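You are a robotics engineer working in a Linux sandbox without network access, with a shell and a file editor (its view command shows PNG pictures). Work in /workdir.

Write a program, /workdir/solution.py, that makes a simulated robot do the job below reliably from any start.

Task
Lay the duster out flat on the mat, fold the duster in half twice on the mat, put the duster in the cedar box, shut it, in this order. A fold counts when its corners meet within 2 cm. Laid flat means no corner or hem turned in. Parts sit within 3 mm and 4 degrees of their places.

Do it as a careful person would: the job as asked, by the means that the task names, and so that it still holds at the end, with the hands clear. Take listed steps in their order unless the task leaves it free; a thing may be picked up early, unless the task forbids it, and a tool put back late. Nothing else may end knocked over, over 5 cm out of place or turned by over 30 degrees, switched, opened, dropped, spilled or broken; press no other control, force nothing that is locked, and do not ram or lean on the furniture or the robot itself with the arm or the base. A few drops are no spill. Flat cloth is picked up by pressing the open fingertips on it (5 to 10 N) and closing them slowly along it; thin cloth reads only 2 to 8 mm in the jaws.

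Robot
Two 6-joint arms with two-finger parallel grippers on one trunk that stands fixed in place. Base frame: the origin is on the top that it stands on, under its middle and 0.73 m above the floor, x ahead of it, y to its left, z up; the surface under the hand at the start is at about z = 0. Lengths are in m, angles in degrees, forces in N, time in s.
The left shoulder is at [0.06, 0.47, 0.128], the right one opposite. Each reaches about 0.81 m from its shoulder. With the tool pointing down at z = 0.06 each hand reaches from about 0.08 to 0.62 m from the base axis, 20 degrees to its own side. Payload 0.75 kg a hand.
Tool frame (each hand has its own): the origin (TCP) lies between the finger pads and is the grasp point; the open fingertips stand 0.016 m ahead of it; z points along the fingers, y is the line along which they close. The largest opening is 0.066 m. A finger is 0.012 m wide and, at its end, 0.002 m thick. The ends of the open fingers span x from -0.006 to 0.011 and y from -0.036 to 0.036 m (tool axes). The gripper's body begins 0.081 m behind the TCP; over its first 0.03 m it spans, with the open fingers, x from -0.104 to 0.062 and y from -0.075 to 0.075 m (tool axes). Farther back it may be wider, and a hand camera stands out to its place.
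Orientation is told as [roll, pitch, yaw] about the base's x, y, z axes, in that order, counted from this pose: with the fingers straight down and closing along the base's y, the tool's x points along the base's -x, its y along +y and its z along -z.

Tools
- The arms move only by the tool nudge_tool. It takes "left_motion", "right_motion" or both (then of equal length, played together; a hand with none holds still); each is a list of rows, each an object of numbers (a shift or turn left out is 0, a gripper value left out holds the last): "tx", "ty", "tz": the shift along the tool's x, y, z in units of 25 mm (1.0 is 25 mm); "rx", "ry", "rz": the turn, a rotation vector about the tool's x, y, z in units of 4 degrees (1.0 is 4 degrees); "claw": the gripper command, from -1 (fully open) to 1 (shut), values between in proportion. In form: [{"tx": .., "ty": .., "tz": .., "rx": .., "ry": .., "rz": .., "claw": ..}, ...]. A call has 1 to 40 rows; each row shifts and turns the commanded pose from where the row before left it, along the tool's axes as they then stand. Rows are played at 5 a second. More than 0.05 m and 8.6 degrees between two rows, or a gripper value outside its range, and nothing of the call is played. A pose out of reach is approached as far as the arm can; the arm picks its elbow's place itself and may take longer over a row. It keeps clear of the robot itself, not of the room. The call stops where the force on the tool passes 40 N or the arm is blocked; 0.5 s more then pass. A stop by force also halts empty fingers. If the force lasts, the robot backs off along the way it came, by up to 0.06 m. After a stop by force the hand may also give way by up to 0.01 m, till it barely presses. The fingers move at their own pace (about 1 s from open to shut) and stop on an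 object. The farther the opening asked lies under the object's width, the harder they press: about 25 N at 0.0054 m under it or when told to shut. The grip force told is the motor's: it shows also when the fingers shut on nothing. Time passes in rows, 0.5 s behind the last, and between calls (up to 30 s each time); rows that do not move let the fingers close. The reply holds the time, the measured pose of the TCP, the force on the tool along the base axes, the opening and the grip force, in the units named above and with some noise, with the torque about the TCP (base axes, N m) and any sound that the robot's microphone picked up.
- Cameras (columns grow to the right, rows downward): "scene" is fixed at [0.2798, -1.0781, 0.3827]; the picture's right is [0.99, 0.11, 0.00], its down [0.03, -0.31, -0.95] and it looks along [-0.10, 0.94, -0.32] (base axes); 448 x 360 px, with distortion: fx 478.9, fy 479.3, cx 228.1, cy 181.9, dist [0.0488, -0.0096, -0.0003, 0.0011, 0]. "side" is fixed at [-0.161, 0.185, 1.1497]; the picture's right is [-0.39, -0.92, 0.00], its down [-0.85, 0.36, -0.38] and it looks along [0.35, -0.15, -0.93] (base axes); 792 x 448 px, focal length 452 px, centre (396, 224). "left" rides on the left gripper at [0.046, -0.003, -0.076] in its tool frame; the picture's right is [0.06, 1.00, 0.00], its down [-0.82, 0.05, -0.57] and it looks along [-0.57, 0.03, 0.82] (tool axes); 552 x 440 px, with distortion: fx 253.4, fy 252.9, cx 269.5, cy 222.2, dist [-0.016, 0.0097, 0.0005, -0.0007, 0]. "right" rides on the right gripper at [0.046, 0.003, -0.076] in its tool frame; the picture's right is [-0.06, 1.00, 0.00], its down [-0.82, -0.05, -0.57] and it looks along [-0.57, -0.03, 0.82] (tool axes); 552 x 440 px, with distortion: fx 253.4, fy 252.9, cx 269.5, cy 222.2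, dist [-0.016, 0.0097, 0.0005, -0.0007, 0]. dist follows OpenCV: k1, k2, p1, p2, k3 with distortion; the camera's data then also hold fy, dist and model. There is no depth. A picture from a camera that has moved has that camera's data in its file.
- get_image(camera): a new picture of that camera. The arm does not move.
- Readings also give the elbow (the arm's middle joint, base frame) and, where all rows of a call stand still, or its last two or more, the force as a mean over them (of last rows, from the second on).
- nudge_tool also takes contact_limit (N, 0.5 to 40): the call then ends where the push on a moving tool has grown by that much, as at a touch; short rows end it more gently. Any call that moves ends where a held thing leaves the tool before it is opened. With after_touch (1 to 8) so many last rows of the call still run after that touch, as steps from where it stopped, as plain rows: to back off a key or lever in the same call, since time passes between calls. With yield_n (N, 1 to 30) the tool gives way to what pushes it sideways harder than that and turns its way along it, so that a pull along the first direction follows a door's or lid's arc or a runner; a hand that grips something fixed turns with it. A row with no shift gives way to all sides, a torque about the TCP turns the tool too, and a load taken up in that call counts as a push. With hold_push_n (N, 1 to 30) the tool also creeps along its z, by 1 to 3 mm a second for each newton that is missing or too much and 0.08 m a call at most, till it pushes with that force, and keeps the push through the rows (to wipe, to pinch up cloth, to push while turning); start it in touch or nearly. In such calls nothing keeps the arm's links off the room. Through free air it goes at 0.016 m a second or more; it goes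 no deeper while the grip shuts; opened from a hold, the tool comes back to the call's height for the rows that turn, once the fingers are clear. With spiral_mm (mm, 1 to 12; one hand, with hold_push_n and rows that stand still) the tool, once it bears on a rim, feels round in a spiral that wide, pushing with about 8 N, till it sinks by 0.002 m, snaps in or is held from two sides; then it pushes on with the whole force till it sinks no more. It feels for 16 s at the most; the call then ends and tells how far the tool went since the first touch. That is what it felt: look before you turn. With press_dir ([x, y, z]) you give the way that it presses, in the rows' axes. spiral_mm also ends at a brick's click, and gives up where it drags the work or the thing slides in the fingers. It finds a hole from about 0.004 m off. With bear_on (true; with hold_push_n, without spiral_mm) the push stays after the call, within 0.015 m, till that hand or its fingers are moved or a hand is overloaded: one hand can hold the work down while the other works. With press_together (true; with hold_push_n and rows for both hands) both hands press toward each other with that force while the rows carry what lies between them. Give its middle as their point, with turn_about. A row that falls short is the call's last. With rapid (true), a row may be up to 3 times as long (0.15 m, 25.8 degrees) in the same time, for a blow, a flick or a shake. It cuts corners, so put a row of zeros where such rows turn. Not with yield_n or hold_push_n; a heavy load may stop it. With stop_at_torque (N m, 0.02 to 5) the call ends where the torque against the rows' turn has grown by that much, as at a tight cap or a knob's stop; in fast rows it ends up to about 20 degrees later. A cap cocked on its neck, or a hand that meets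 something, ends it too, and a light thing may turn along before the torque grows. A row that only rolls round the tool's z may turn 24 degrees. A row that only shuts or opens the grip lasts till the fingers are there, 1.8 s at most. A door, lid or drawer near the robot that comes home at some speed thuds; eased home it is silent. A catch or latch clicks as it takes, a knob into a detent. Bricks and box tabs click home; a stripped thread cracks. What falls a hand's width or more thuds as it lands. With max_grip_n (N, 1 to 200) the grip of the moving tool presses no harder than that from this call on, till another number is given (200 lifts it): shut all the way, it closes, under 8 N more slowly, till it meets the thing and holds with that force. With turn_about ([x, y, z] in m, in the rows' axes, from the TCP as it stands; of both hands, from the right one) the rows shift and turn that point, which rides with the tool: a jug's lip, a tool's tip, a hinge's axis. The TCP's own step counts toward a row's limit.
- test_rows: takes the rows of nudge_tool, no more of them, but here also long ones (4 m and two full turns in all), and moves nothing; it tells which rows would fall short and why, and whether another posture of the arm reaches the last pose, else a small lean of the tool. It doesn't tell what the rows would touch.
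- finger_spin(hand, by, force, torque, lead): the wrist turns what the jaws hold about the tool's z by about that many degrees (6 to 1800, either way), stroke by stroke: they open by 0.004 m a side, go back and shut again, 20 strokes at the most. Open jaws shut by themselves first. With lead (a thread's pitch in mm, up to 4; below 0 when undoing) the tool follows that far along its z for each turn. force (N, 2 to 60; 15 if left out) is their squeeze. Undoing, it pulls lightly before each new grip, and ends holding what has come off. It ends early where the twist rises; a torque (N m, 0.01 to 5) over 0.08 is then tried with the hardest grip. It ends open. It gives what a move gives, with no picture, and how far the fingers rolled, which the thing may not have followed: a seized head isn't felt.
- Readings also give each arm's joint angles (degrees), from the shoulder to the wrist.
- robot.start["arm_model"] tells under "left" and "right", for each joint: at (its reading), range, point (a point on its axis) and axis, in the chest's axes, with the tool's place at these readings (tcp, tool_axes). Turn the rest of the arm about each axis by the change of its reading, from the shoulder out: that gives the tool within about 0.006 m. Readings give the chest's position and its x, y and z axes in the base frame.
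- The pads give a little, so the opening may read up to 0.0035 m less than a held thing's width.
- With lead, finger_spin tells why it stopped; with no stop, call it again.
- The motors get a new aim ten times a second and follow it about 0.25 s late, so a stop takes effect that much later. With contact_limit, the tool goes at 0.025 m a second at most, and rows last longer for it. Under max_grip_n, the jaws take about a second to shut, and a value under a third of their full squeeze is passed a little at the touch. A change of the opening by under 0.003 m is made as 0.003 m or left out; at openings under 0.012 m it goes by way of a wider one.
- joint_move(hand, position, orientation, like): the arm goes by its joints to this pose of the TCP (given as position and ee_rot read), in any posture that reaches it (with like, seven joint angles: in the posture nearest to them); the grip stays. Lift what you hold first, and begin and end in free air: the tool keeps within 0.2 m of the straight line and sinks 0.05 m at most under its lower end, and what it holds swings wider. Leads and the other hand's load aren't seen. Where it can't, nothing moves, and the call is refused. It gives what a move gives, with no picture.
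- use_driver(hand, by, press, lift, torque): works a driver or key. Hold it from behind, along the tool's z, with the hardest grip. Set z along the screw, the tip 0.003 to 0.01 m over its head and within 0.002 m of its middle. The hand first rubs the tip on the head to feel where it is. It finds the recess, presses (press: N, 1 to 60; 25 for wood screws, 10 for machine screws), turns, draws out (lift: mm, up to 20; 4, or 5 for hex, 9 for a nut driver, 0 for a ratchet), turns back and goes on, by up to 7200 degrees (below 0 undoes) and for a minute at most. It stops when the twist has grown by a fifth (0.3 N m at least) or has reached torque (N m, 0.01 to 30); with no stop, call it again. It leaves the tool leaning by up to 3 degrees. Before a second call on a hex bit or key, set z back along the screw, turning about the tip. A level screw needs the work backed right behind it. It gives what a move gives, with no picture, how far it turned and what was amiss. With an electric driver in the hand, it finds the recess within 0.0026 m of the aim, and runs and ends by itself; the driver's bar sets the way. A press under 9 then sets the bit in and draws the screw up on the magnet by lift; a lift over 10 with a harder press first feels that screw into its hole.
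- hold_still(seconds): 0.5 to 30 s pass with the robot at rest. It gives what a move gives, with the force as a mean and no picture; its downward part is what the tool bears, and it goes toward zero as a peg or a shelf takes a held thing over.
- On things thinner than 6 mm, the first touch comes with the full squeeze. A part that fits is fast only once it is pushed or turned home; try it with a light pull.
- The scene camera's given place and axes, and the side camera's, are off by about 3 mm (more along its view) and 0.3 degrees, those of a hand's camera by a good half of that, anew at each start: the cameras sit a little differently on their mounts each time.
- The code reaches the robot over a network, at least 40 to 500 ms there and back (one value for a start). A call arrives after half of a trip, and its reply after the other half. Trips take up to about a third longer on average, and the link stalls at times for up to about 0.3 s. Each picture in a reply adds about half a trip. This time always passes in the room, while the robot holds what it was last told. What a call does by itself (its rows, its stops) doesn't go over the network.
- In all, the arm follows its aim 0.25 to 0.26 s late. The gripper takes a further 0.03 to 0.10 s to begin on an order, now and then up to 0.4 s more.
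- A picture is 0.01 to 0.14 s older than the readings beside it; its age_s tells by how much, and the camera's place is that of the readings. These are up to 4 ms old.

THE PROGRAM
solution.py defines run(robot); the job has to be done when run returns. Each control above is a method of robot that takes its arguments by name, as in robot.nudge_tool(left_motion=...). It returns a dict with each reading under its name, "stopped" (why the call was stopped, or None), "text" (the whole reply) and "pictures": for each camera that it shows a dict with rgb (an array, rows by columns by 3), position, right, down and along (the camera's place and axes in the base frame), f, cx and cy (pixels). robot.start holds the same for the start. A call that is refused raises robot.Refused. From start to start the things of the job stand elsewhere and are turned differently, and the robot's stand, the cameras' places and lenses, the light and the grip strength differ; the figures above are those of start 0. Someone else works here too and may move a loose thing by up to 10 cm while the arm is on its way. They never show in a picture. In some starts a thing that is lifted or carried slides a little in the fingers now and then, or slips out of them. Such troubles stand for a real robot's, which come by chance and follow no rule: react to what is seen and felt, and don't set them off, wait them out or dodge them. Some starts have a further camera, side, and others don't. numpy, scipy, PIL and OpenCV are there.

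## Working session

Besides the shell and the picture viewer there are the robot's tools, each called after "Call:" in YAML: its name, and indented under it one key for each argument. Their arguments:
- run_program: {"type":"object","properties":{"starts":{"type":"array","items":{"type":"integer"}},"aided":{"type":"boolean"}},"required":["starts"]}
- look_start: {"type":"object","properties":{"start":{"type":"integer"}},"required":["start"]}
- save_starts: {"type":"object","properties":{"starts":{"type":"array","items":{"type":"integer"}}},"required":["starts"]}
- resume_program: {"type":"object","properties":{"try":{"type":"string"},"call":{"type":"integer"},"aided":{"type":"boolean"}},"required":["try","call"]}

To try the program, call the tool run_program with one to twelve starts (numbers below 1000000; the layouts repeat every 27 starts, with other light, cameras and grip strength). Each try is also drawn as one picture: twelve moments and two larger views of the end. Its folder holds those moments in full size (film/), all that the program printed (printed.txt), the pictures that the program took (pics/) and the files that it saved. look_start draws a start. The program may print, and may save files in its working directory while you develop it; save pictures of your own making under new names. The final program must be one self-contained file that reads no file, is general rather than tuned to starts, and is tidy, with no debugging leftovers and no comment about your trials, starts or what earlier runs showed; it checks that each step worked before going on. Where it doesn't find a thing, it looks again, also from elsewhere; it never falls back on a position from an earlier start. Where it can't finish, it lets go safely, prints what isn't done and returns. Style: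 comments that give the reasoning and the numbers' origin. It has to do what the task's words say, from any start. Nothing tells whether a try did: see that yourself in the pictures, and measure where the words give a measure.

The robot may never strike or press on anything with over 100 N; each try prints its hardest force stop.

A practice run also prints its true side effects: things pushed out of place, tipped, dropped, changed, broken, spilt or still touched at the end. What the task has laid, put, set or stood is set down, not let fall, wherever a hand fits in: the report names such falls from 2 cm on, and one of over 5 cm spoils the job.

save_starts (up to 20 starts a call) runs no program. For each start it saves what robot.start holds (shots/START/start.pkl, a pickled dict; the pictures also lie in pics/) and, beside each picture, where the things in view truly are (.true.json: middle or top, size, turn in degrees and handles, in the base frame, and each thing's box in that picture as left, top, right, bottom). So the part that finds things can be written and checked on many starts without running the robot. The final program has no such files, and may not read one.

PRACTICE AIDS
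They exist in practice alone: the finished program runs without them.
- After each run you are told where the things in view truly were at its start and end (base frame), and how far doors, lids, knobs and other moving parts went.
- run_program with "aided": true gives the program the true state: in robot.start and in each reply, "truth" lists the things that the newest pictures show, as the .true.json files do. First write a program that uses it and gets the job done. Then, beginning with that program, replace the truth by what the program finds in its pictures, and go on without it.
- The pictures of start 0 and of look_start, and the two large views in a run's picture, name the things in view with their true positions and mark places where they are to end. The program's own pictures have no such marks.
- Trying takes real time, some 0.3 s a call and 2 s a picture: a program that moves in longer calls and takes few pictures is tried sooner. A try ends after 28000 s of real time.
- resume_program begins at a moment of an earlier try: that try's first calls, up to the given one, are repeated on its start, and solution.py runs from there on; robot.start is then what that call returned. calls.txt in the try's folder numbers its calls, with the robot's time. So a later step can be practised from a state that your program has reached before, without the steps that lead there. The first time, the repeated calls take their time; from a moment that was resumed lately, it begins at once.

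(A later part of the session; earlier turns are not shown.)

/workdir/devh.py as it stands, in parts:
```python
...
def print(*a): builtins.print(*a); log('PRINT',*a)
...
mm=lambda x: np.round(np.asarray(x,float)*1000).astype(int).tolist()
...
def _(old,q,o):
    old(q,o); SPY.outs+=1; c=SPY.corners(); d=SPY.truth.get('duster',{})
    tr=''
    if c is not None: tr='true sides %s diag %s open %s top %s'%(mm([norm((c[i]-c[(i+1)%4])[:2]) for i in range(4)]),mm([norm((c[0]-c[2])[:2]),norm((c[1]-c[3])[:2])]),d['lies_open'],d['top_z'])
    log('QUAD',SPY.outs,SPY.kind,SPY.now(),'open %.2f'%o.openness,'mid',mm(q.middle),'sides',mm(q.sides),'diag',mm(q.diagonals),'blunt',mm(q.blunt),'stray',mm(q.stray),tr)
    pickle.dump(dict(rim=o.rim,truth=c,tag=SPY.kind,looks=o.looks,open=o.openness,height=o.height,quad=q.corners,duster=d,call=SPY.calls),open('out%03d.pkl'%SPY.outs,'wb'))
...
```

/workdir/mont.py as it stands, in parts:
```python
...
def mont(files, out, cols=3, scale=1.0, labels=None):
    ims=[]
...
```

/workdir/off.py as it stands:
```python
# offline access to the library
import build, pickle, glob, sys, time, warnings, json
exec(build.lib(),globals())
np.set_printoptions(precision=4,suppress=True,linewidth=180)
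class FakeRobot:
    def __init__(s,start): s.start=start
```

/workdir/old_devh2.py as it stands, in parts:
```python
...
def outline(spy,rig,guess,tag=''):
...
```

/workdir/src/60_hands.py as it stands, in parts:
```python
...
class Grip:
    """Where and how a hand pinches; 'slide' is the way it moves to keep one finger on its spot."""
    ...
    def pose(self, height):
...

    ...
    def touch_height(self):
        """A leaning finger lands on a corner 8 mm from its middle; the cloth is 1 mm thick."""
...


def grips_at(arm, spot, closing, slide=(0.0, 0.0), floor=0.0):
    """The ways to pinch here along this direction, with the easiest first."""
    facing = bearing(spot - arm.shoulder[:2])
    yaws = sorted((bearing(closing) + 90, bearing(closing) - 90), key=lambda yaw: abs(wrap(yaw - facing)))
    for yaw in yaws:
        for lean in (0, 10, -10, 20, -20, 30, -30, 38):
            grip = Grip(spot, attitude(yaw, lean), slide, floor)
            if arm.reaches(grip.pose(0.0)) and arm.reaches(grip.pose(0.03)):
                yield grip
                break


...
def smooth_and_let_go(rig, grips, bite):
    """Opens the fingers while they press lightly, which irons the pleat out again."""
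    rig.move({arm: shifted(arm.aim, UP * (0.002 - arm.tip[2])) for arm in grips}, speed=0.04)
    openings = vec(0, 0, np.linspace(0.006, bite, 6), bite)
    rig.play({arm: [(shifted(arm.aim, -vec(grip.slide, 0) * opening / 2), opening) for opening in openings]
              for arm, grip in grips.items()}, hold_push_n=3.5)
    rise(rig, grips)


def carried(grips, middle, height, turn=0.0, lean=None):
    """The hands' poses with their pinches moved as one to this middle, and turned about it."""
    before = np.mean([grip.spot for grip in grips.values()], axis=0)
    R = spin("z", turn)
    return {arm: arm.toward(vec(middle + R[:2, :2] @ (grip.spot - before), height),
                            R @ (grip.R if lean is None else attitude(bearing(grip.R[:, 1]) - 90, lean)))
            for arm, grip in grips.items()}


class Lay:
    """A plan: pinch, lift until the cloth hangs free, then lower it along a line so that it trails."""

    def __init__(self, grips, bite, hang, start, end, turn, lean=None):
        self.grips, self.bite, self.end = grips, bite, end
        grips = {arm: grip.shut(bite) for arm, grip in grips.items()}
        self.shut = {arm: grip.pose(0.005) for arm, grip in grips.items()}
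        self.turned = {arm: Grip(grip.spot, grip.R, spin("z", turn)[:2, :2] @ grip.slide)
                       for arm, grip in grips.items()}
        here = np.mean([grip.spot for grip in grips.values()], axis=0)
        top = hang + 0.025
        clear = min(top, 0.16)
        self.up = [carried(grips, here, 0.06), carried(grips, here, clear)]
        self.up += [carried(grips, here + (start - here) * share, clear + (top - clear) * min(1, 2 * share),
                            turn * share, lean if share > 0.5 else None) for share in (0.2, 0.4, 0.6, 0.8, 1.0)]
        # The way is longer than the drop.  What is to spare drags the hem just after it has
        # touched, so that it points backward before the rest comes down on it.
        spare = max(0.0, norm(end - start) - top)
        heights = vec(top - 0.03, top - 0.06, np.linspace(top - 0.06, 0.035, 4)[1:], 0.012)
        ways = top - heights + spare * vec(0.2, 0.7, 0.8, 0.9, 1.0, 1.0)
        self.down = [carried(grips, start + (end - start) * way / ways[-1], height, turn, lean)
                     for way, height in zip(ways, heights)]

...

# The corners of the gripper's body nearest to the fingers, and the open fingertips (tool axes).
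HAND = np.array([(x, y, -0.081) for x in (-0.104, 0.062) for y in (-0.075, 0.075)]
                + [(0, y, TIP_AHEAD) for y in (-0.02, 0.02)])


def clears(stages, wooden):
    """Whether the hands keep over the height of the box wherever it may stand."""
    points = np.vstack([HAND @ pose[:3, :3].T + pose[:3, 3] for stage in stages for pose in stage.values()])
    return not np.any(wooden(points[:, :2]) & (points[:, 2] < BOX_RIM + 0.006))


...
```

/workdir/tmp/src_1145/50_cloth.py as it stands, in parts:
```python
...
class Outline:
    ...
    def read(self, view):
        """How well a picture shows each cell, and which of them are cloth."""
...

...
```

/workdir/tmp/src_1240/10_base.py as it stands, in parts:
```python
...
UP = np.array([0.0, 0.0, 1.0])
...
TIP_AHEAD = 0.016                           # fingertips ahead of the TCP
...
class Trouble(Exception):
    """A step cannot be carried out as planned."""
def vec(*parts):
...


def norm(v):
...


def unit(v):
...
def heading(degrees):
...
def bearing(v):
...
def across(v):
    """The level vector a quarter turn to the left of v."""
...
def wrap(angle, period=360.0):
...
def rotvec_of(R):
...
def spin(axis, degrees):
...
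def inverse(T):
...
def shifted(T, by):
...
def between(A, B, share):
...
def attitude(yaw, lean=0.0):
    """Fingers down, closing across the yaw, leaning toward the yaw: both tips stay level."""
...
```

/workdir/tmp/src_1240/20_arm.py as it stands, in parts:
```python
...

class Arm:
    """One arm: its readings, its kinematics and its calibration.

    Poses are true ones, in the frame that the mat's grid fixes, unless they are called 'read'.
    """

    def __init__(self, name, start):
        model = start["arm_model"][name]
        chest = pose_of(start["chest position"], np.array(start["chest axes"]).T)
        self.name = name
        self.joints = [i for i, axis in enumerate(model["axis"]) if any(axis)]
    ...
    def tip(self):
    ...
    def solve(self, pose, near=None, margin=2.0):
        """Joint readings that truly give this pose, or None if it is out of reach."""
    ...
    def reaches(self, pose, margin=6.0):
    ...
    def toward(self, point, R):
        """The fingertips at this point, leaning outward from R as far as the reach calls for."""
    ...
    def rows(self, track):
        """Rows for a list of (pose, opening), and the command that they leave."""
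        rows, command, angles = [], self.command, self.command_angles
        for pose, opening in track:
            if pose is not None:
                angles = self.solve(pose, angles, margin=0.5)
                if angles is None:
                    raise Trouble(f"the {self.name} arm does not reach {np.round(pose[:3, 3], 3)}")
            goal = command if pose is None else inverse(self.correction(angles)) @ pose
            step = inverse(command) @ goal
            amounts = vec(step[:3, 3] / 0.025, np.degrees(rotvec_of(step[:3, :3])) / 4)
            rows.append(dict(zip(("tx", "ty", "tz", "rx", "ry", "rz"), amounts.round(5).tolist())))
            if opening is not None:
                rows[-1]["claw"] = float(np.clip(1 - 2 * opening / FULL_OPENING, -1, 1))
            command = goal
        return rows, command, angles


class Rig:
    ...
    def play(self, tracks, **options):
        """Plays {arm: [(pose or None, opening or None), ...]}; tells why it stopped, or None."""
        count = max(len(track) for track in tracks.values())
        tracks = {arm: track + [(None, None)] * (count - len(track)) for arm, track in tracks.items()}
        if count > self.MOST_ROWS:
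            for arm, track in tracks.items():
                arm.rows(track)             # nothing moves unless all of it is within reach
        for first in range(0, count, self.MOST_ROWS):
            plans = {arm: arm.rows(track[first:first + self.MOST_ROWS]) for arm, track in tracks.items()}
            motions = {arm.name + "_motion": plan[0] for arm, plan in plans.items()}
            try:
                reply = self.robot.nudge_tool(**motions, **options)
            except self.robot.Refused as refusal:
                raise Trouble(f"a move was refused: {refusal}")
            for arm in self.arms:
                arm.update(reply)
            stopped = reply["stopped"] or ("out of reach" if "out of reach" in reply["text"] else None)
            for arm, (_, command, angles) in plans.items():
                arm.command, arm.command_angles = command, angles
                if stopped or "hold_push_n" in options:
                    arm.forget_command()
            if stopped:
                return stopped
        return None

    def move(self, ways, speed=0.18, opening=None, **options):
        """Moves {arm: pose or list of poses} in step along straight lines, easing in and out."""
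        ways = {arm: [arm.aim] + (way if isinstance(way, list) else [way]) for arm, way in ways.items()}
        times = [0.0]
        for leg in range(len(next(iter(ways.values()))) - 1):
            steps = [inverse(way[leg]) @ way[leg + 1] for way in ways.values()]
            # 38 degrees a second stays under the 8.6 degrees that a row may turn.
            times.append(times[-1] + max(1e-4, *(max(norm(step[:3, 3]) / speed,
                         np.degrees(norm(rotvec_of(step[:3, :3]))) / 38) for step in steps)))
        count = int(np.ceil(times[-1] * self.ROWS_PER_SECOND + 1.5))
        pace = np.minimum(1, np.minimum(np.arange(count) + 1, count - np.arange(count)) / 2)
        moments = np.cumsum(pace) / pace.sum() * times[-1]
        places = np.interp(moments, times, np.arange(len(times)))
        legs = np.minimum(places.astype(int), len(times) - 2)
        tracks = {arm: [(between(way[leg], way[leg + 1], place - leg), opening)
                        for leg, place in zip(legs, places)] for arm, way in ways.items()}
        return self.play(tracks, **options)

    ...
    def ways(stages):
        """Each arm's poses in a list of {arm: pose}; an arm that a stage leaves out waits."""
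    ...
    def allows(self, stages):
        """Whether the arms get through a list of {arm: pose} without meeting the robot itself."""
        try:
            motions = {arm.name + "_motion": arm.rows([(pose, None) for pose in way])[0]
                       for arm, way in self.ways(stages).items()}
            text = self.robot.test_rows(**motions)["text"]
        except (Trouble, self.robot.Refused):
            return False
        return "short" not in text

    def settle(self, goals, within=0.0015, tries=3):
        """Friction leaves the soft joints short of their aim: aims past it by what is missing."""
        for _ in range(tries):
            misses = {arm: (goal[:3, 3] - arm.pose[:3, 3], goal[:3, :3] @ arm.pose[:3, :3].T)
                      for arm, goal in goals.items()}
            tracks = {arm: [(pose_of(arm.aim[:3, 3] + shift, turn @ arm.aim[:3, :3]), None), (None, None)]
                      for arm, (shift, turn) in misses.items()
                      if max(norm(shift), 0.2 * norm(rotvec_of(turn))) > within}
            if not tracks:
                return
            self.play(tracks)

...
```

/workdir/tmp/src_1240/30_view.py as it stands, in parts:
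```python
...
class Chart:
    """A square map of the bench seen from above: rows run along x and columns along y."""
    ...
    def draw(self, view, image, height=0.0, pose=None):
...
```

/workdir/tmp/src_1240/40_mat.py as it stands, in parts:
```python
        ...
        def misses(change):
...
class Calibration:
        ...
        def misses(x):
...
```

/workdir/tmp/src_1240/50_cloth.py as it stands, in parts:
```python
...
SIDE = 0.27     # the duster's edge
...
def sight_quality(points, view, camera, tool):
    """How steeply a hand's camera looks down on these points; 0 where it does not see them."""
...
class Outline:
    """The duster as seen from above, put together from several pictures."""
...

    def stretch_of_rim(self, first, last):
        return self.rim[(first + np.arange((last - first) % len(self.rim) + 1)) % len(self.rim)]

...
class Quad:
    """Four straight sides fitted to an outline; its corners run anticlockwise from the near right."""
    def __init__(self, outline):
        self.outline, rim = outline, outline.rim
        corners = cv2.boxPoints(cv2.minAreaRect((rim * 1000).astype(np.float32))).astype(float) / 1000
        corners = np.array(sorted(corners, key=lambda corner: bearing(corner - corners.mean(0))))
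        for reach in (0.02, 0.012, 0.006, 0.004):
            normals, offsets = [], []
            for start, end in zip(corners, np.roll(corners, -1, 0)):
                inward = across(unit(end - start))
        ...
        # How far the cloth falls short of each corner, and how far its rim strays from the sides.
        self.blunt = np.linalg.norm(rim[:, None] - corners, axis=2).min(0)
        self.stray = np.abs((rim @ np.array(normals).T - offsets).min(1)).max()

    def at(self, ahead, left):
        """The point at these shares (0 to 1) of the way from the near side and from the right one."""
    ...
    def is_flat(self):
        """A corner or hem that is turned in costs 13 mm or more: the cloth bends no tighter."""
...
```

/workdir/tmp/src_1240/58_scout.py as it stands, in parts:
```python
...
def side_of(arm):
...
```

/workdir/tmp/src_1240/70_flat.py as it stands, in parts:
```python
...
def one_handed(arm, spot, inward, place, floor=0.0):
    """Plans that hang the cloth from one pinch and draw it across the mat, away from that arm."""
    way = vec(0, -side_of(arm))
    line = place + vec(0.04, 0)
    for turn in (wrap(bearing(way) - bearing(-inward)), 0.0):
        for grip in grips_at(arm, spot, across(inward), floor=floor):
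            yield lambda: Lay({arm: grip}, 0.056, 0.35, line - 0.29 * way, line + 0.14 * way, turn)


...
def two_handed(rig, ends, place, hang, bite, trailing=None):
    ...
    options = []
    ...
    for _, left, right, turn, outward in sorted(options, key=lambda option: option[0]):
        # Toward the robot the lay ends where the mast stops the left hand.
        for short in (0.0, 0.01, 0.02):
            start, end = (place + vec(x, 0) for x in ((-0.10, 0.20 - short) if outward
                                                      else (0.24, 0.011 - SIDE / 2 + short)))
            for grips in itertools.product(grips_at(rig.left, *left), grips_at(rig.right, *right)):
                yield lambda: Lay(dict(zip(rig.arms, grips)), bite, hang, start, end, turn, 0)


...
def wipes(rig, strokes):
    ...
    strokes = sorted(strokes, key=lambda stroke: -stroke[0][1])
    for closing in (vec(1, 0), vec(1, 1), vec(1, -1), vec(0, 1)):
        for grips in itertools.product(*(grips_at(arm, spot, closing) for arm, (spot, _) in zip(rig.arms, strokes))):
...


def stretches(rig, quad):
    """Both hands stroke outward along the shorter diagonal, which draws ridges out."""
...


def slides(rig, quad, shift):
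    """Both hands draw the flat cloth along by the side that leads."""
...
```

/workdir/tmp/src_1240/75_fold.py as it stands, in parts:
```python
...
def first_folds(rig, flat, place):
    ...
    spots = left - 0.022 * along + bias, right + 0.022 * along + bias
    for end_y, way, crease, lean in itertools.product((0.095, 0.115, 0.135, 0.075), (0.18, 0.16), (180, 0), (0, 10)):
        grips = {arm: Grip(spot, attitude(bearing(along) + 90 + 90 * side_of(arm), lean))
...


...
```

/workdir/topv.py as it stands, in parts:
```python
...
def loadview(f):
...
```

View /workdir/tmp/a.png

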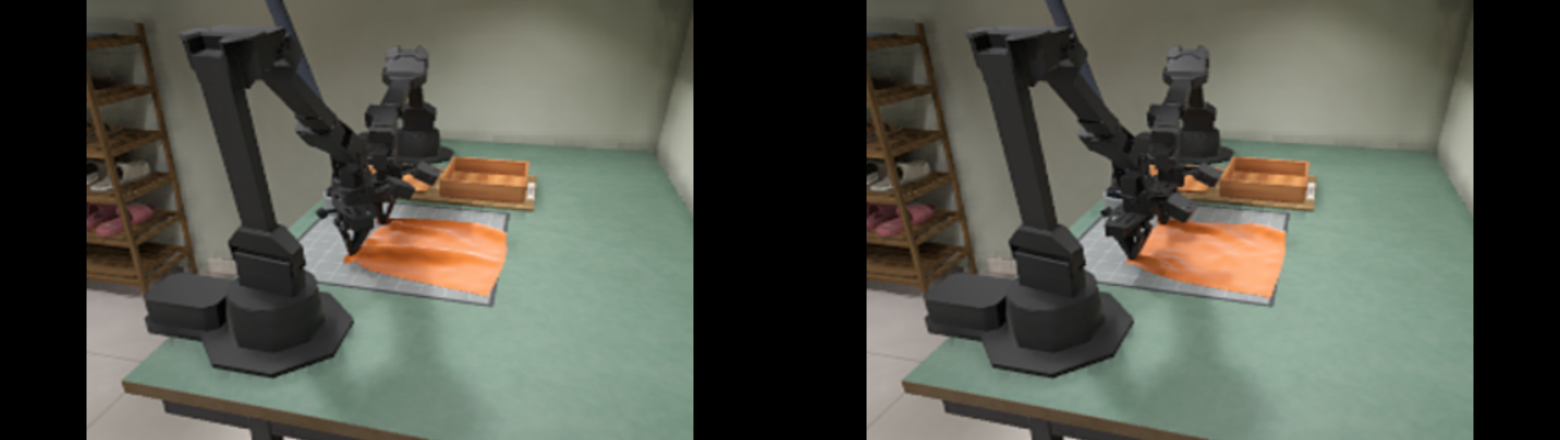

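```bash
cd /workdir && for s in 12 15 17 20 22; do grep -B5 "ACT.*False" runs/049_start$s/log.txt | cut -c1-200 | sed 's/; the commanded pose.*//' ; echo; done; grep -h "^ACT \(corner\|ends\|hem\)" runs/049_start*/log.txt | awk '{print $2,$3}' | sort | uniq -c
```

```text
 #98 t180.0 r 6 [0.2197, -0.256, 0.0344] [3.3, -5.0, 76.2] F [1.14, -3.74, 8.55] w 0.0499 0.1   
 #99 t181.7 l 5 [0.2686, -0.0381, 0.0159] [3.3, 4.4, -95.7] F [-5.61, 23.5, 4.55] w 0.0504 1.3   
 #99 t181.7 r 5 [0.2216, -0.255, 0.0234] [2.9, -6.0, 75.4] F [-1.38, -7.99, 17.13] w 0.0499 0.1   
 #100 t185.6 l 13 [0.2665, -0.0382, 0.0157] [3.0, 4.6, -94.9] F [-7.05, 26.61, 5.76] w 0.0133 17.3   
 #100 t185.6 r 13 [0.2221, -0.2563, 0.0229] [2.6, -5.9, 75.5] F [-2.58, -11.74, 16.98] w 0.0 22.2   
ACT ends False [133, 0] t186 #100

 #75 t123.9 r 2 [0.2971, -0.1166, 0.0447] [1.1, 1.3, -27.1] F [1.8, 2.1, 3.4] w 0.0556 0.0   
 #76 t125.8 r 6 [0.296, -0.116, 0.032] [1.3, 1.2, -27.1] F [0.92, 0.98, 4.57] w 0.0556 0.1   
 #77 t127.4 r 5 [0.2961, -0.1154, 0.0188] [1.4, 1.2, -27.1] F [0.52, 0.53, 7.44] w 0.0558 0.1   
 #78 t128.8 r 4 [0.2962, -0.1152, 0.0187] [1.5, 1.2, -27.2] F [1.12, 0.18, 11.29] w 0.0562 1.7   
 #79 t134.8 r 14 [0.2964, -0.1146, 0.019] [2.0, 1.4, -27.4] F [0.85, 0.38, 12.16] w 0.0 20.8   
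ACT corner False [0] t135 #79
--
 #134 t235.1 l 4 [0.3053, -0.1219, 0.0231] [3.6, -22.4, -105.4] F [7.61, -16.12, 1.59] w 0.0439 0.3   
 #134 t235.1 r 4 [0.1058, -0.0466, 0.0178] [2.2, -0.2, 43.9] F [-0.29, 1.72, 11.55] w 0.0439 0.6   
 #135 t236.5 l 4 [0.3052, -0.1217, 0.023] [3.7, -22.6, -105.3] F [10.08, -20.32, 3.51] w 0.0437 0.0   
 #136 t244.2 l 11 [0.289, -0.1127, 0.0222] [3.5, -22.7, -104.9] F [6.1, -11.5, -0.21] w 0.0 20.2   
 #136 t244.2 r 11 [0.1186, -0.0498, 0.0178] [2.3, -0.2, 44.5] F [-1.51, 5.67, 8.54] w 0.0049 6.0   
ACT hem False [0, 49] t244 #136

 #79 t116.8 r 18 [0.3195, -0.1214, 0.0493] [-3.2, -1.3, -22.4] F [2.2, 1.5, 3.9] w 0.0561 0.2   
 #80 t117.8 r 2 [0.3193, -0.1216, 0.0463] [-3.1, -1.3, -22.4] F [1.2, 1.5, 4.9] w 0.0561 0.1   
 #81 t119.6 r 6 [0.3197, -0.1209, 0.0306] [-3.1, -1.3, -22.3] F [1.07, 2.01, 4.82] w 0.0561 0.1   
 #82 t121.2 r 5 [0.3193, -0.1212, 0.0177] [-3.0, -1.3, -22.4] F [1.42, 2.62, 10.13] w 0.0563 1.0   
 #83 t126.9 r 14 [0.3202, -0.1223, 0.0176] [-2.9, -1.1, -22.8] F [0.24, 0.15, 9.13] w 0.0 25.9   
ACT corner False [0] t127 #83

 #165 t324.6 l 4 [0.2938, -0.1352, 0.0205] [1.1, -31.0, -110.9] F [-0.95, 3.22, 7.25] w 0.0439 0.1   
 #166 t326.2 l 4 [0.2939, -0.1356, 0.0205] [1.2, -31.1, -110.9] F [-0.73, 3.47, 7.75] w 0.0439 0.1   
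 #167 t327.8 l 4 [0.294, -0.136, 0.0205] [1.3, -31.3, -110.8] F [3.59, -5.0, 9.06] w 0.0439 0.0   
 #168 t335.6 l 11 [0.2811, -0.1295, 0.0205] [2.2, -31.8, -110.7] F [7.59, -12.68, 8.03] w 0.0 2.9   
 #168 t335.6 r 11 [0.1135, -0.0526, 0.0175] [0.4, -3.1, 38.0] F [-1.67, 7.91, 7.28] w 0.003 11.2   
ACT hem False [0, 30] t336 #168

 #146 t247.9 l 4 [0.3077, -0.0683, 0.0205] [-1.9, -11.0, -82.1] F [-2.05, 4.29, 6.24] w 0.0437 0.3   
 #146 t247.9 r 4 [0.1027, -0.0658, 0.017] [3.9, 0.5, 101.1] F [0.94, -0.4, 9.53] w 0.044 0.0   
 #147 t249.3 l 4 [0.3077, -0.0684, 0.0205] [-1.9, -11.0, -82.1] F [-3.95, 8.3, 6.45] w 0.0437 0.1   
 #148 t257.0 l 11 [0.29, -0.0707, 0.0207] [-1.9, -11.4, -81.9] F [6.02, -12.24, 6.81] w 0.0 2.4   
 #148 t257.0 r 11 [0.1163, -0.0649, 0.0171] [4.0, 0.2, 101.5] F [-2.88, -5.78, 7.39] w 0.0028 7.0   
ACT hem False [0, 28] t257 #148

      2 corner False
     24 corner True
      1 ends False
     28 ends True
      4 hem False
     23 hem True
```

```bash
cd /workdir && python3 - <<'EOF'
def sub(f,a,b):
    s=open(f).read(); assert a in s,(f,a); open(f,'w').write(s.replace(a,b))
f='src/20_arm.py'
sub(f,'''

class Arm:''','''
# A hand as three boxes in its tool's axes: the fingers' rail, the bracket with the camera, the wrist.
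# The robot's own check of its rows leaves the bracket out, so two hands are kept apart here.
HAND_PARTS = np.array([[(-0.05, -0.076, -0.105), (0.03, 0.076, -0.075)],
                       [(-0.124, -0.025, -0.145), (0.062, 0.025, -0.085)],
                       [(-0.05, -0.04, -0.2), (0.05, 0.04, -0.1)]])
HAND = np.vstack([list(itertools.product(*np.linspace(low, high, 5).T)) for low, high in HAND_PARTS])


def placed(points, T):
    return points @ T[:3, :3].T + T[:3, 3]


def hands_gap(A, B):
    points = np.vstack([placed(HAND, inverse(A) @ B), placed(HAND, inverse(B) @ A)])[:, None]
    outside = np.maximum(np.maximum(HAND_PARTS[:, 0] - points, points - HAND_PARTS[:, 1]), 0)
    return np.linalg.norm(outside, axis=2).min()


class Arm:''')
sub(f,'''            if pose is not None:
                angles = self.solve(pose, angles, margin=0.5)
                if angles is None:
                    raise Trouble(f"the {self.name} arm does not reach {np.round(pose[:3, 3], 3)}")
''','''            solved = None if pose is None else self.solve(pose, angles, margin=-10.0)
            angles = angles if solved is None else solved
''')
sub(f,'''        if count > self.MOST_ROWS:
            for arm, track in tracks.items():
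                arm.rows(track)             # nothing moves unless all of it is within reach
''','')
sub(f,'''        times = [0.0]
        for leg in range(len(next(iter(ways.values()))) - 1):
            steps = [inverse(way[leg]) @ way[leg + 1] for way in ways.values()]
            # 38 degrees a second stays under the 8.6 degrees that a row may turn.
            times.append(times[-1] + max(1e-4, *(max(norm(step[:3, 3]) / speed,
                         np.degrees(norm(rotvec_of(step[:3, :3]))) / 38) for step in steps)))
''','''        # 38 degrees a second stays under the 8.6 degrees that a plain row may turn.
        times, turn_rate = [0.0], np.radians(76 if options.get("rapid") else 38)
        for leg in range(len(next(iter(ways.values()))) - 1):
            steps = [inverse(way[leg]) @ way[leg + 1] for way in ways.values()]
            needs = [max(norm(step[:3, 3]) / speed, norm(rotvec_of(step[:3, :3])) / turn_rate) for step in steps]
            times.append(times[-1] + max(1e-4, *needs))
''')
sub(f,'''        try:
            motions = {arm.name + "_motion": arm.rows([(pose, None) for pose in way])[0]
                       for arm, way in self.ways(stages).items()}
            text = self.robot.test_rows(**motions)["text"]
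        except (Trouble, self.robot.Refused):
            return False
        return "short" not in text
''','''        if not all(arm.reaches(pose, margin=1.0) for stage in stages for arm, pose in stage.items()):
            return False
        pair = {arm: arm.aim for arm in self.arms}
        for stage in stages:
            before, pair = pair, {**pair, **stage}
            for share in (0.5, 1.0):
                if hands_gap(*(between(before[arm], pair[arm], share) for arm in self.arms)) < 0.012:
                    return False
        motions = {arm.name + "_motion": arm.rows([(pose, None) for pose in way])[0]
                   for arm, way in self.ways(stages).items()}
        try:
            return "short" not in self.robot.test_rows(**motions)["text"]
        except self.robot.Refused:
            return False
''')
sub(f,'''                      for arm, goal in goals.items()}
            tracks =''','''                      for arm, goal in goals.items()}
            if max(norm(shift) for shift, _ in misses.values()) > 0.025:
                raise Trouble("a hand is held back from its place")
            tracks =''')
f='src/60_hands.py'
sub(f,'''def grips_at(arm, spot, closing, slide=(0.0, 0.0), floor=0.0):''','''def grips_at(arm, spot, closing, slide=(0.0, 0.0), floor=0.0, least_lean=0):''')
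sub(f,'''            if arm.reaches(grip.pose(0.0)) and arm.reaches(grip.pose(0.03)):''','''            if (lean >= least_lean or not least_lean) and all(arm.reaches(grip.pose(z)) for z in (0.0, 0.03)):''')
sub(f,'''def carried(grips, middle, height, turn=0.0, lean=None):
    """The hands' poses with their pinches moved as one to this middle, and turned about it."""
    before = np.mean([grip.spot for grip in grips.values()], axis=0)
    R = spin("z", turn)
    return {arm: arm.toward(vec(middle + R[:2, :2] @ (grip.spot - before), height),
                            R @ (grip.R if lean is None else attitude(bearing(grip.R[:, 1]) - 90, lean)))
            for arm, grip in grips.items()}
''','''def carried(grips, middle, height, turn=0.0, ahead=None):
    """The hands' poses with their pinches moved as one to this middle, and turned about it.

    The hands keep their lean, unless 'ahead' tells how far the fingers are to point forward.
    """
    before, poses = np.mean([grip.spot for grip in grips.values()], axis=0), {}
    for arm, grip in grips.items():
        R, yaw = spin("z", turn), bearing(grip.R[:, 1]) - 90 + turn
        poses[arm] = arm.toward(vec(middle + R[:2, :2] @ (grip.spot - before), height),
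                                R @ grip.R if ahead is None else attitude(yaw, ahead * heading(yaw)[0]))
    return poses
''')
sub(f,'''start, end, turn, lean=None):''','''start, end, turn, ahead=None):''')
sub(f,'''turn * share, lean if share > 0.5 else None) for share in (0.2, 0.4, 0.6, 0.8, 1.0)]''','''turn * share, None if ahead is None or share < 0.5 else 0)
                    for share in (0.2, 0.4, 0.6, 0.8, 1.0)]''')
sub(f,'''        self.down = [carried(grips, start + (end - start) * way / ways[-1], height, turn, lean)
                     for way, height in zip(ways, heights)]''','''        self.down = [carried(grips, start + (end - start) * share, height, turn, ahead and ahead * share ** 2)
                     for share, height in zip(ways / ways[-1], heights)]''')
sub(f,'''# The corners of the gripper's body nearest to the fingers, and the open fingertips (tool axes).
HAND = np.array([(x, y, -0.081) for x in (-0.104, 0.062) for y in (-0.075, 0.075)]
                + [(0, y, TIP_AHEAD) for y in (-0.02, 0.02)])


''','')
sub(f,'''    points = np.vstack([HAND @ pose[:3, :3].T + pose[:3, 3] for stage in stages for pose in stage.values()])
''','''    hand = np.vstack([HAND, [(0, y, TIP_AHEAD) for y in (-0.02, 0.02)]])
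    points = np.vstack([placed(hand, pose) for stage in stages for pose in stage.values()])
''')
sub(f,'''    rig.move({arm: shifted(arm.aim, UP * (0.002 - arm.tip[2])) for arm in grips}, speed=0.04)
''','''    rig.move({arm: shifted(arm.aim, UP * (Grip((0, 0), arm.pose[:3, :3]).touch_height() + 0.001 - arm.tip[2]))
              for arm in grips}, speed=0.04)
''')
f='src/70_flat.py'
sub(f,'''    """Plans that hang the cloth from one pinch and draw it across the mat, away from that arm."""
    way = vec(0, -side_of(arm))
    line = place + vec(0.04, 0)
    for turn in (wrap(bearing(way) - bearing(-inward)), 0.0):
        for grip in grips_at(arm, spot, across(inward), floor=floor):
            yield lambda: Lay({arm: grip}, 0.056, 0.35, line - 0.29 * way, line + 0.14 * way, turn)
''','''    """Plans that hang the cloth from one pinch and draw it across the mat from left to right."""
    start, end = place + vec(0.06, 0.2), place + vec(0.05, -0.08 if side_of(arm) > 0 else -0.21)
    for turn in (wrap(90 - bearing(inward)), 0.0):
        for grip in grips_at(arm, spot, across(inward), floor=floor):
            yield lambda: Lay({arm: grip}, 0.05, 0.35, start, end, turn)
''')
sub(f,'''        # Toward the robot the lay ends where the mast stops the left hand.
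        for short in (0.0, 0.01, 0.02):
            start, end = (place + vec(x, 0) for x in ((-0.10, 0.20 - short) if outward
                                                      else (0.24, 0.011 - SIDE / 2 + short)))
            for grips in itertools.product(grips_at(rig.left, *left), grips_at(rig.right, *right)):
                yield lambda: Lay(dict(zip(rig.arms, grips)), bite, hang, start, end, turn, 0)
''','''        # Toward the robot the lay ends close to the mast, so the hands lean away from it.
        for short, lean in itertools.product((0.0, 0.015, 0.03), (0, 20, 30)):
            start, end = (place + vec(x, 0) for x in ((-0.08 + short, 0.2 - short) if outward
                                                      else (0.24, 0.005 - SIDE / 2 + short)))
            ahead = None if trailing is None else 0 if outward else -18
            for grips in itertools.product(*(grips_at(arm, *spot, least_lean=lean)
                                             for arm, spot in zip(rig.arms, (left, right)))):
                yield lambda: Lay(dict(zip(rig.arms, grips)), bite, hang, start, end, turn, ahead)
''')
s=open(f).read(); a=s.index('def stretches'); b=s.index('def slides'); open(f,'w').write(s[:a]+s[b:])
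sub(f,'''    for closing in (vec(1, 0), vec(1, 1), vec(1, -1), vec(0, 1)):''','''    for closing in (vec(0, 1), vec(1, 1), vec(1, -1), vec(1, 0)):''')
f='src/75_fold.py'
sub(f,'''itertools.product((0.095, 0.115, 0.135, 0.075), (0.18, 0.16), (180, 0), (0, 10)):''','''itertools.product((0.095, 0.075, 0.055, 0.035), (0.18, 0.16), (180, 0), (9, 13)):''')
f='src/50_cloth.py'
sub(f,'''        self.blunt = np.linalg.norm(rim[:, None] - corners, axis=2).min(0)
''','''        self.blunt = np.linalg.norm(rim[:, None] - corners, axis=2).min(0)
        self.docked = np.array([outline.docked(index)
                                for index in np.linalg.norm(rim[:, None] - corners, axis=2).argmin(0)])
''')
sub(f,'''    def stretch_of_rim(''','''    def docked(self, index):
        """How much is missing of a corner's tip, going by the rim between 18 and 44 mm from it."""
        normals, offsets = [], []
        for steps in (np.arange(9, 23), -np.arange(9, 23)):
            points = self.rim[(index + steps) % len(self.rim)]
            normals.append(np.linalg.svd(points - points.mean(0))[2][1])
            offsets.append(normals[-1] @ points.mean(0))
        return np.linalg.norm(self.rim - np.linalg.lstsq(normals, offsets, rcond=None)[0], axis=1).min()

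    def stretch_of_rim(''')
f='devh.py'
sub(f,"'blunt',mm(q.blunt)","'blunt',mm(q.blunt),'dock',mm(q.docked*10)")
EOF
cat > t1.py <<'EOF'
from off import *
for f in sorted(glob.glob('runs/04[789]_start*/out*.pkl')):
    d=pickle.load(open(f,'rb'))
    if d['open']<0.96: continue
    o=Outline.__new__(Outline); o.rim=d['rim']; q=Quad(o); c=d['truth']
    k=[np.argmin(np.linalg.norm(c[:,:2]-p,axis=1)) for p in q.corners]
    print(f[5:],q.is_flat(),'blunt',(q.blunt*1000).round(),'dock',(q.docked*1000).round(1),'true off',np.array([norm(c[i,:2]-p)*1000 for i,p in zip(k,q.corners)]).round(),'z',(c[k,2]*1000).round(),d['duster']['top_z'])
EOF
python3 t1.py
```

```text
047_start0/out001.pkl True blunt [4. 2. 6. 2.] dock [2.4 0.3 0.3 1. ] true off [3. 3. 7. 2.] z [1. 9. 1. 7.] 0.01
048_start0/out001.pkl True blunt [4. 4. 9. 1.] dock [3.3 1.2 4.5 0.4] true off [3. 3. 7. 4.] z [1. 9. 1. 7.] 0.01
049_start16/out007.pkl True blunt [3. 5. 6. 3.] dock [0.8 1.5 4.6 4.7] true off [ 3.  3. 11.  1.] z [ 8.  1. 11.  1.] 0.011
049_start17/out009.pkl True blunt [2. 6. 6. 1.] dock [ 0.5  1.5 13.6  2.6] true off [ 4.  3. 19.  4.] z [ 1.  1. 17.  3.] 0.017
049_start18/out004.pkl False blunt [ 1.  3. 36.  2.] dock [1.3 1.1 1.1 1. ] true off [ 2.  2. 40.  4.] z [ 3.  1.  1. 10.] 0.019
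049_start18/out005.pkl False blunt [ 0.  4. 10.  5.] dock [2.9 0.5 9.9 3.6] true off [ 3.  0. 12.  3.] z [ 3.  1. 11.  1.] 0.011
049_start18/out006.pkl False blunt [ 1.  1. 13.  5.] dock [ 5.7  2.5 12.5 10.2] true off [ 4.  7. 17.  8.] z [ 2.  1. 11.  1.] 0.011
049_start19/out005.pkl False blunt [ 6.  7. 16.  7.] dock [4.4 3.3 8.  2.4] true off [ 2.  2. 12.  5.] z [1. 2. 1. 3.] 0.015
049_start19/out008.pkl True blunt [3. 6. 5. 1.] dock [1.9 3.6 3.8 2.5] true off [1. 5. 4. 4.] z [1. 2. 9. 1.] 0.009
049_start19/out009.pkl True blunt [4. 3. 5. 1.] dock [1.3 2.1 2.9 3. ] true off [2. 2. 6. 6.] z [ 1.  2. 10.  1.] 0.01
049_start19/out010.pkl True blunt [4. 4. 4. 2.] dock [1.6 1.3 5.1 2.9] true off [2. 4. 6. 8.] z [ 1.  2. 10.  1.] 0.01
049_start21/out005.pkl True blunt [4. 3. 9. 5.] dock [2.9 5.6 7.8 1.3] true off [ 2. 12.  9.  5.] z [2. 1. 1. 1.] 0.012
049_start21/out006.pkl True blunt [3. 2. 9. 6.] dock [1.3 1.4 7.9 4. ] true off [3. 2. 7. 4.] z [1. 1. 1. 1.] 0.01
049_start21/out007.pkl True blunt [3. 1. 8. 6.] dock [1.9 2.2 7.1 4.6] true off [2. 3. 6. 5.] z [2. 1. 1. 1.] 0.01
049_start21/out008.pkl True blunt [2. 1. 6. 6.] dock [1.9 4.4 6.  2.6] true off [2. 3. 5. 3.] z [2. 1. 1. 1.] 0.01
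049_start22/out009.pkl True blunt [8. 3. 5. 3.] dock [8.  5.2 9.7 5.7] true off [ 9.  4. 10.  1.] z [1. 2. 2. 1.] 0.01
049_start22/out010.pkl False blunt [10.  2.  4.  4.] dock [5.5 2.9 7.8 5.4] true off [9. 3. 9. 1.] z [1. 2. 2. 1.] 0.012
```

```bash
cd /workdir && cat > cornv.py <<'EOF'
# cornv.py out*.pkl : zoomed corners
from topv import *
def corners(f,size=0.07,n=195):
    o=pickle.load(open(f,'rb')); run=f.rsplit('/',1)[0]; vs=[loadview('%s/look%03d.pkl'%(run,k)) for k in o['looks']]; out=[]
    for p in o['quad']:
        ch=Chart(p+0.01*unit(o['quad'].mean(0)-p),size,size/n); P=np.dstack([ch.places,np.full(ch.places.shape[:2],o['height'])]); Q=np.zeros(P.shape[:2]); im=np.zeros(P.shape,np.uint8)
        for v in vs:
            q=sight_quality(P,v,v.pose,v.tool); b=q>Q; Q[b]=q[b]; im[b]=np.nan_to_num(ch.draw(v,v.raw,o['height']))[b][:,::-1]
        px=lambda p: tuple(int(x) for x in np.round((np.asarray(p)[:2]-ch.origin)/ch.cell)[::-1])
        for r in o['rim']: cv2.circle(im,px(r),0,(255,255,255),1)
        z=''
        for c in (o['truth'] if o['truth'] is not None else []):
            cv2.circle(im,px(c),3,(255,0,0),1)
            if norm(c[:2]-p)<0.05: z+=' z%d'%(c[2]*1000+.5)
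        out.append((im,f.split('start')[-1][:-4]+z))
    return out
if __name__=='__main__':
    r=sum([corners(f) for f in sys.argv[1:]],[]); mont([x[0] for x in r],'tmp/a.png',8,1,[x[1] for x in r])
EOF
python3 cornv.py runs/049_start21/out00[58].pkl runs/049_start22/out009.pkl runs/049_start16/out007.pkl runs/049_start17/out009.pkl runs/049_start18/out005.pkl runs/049_start19/out0{05,10}.pkl
```

```text
(no output)
```

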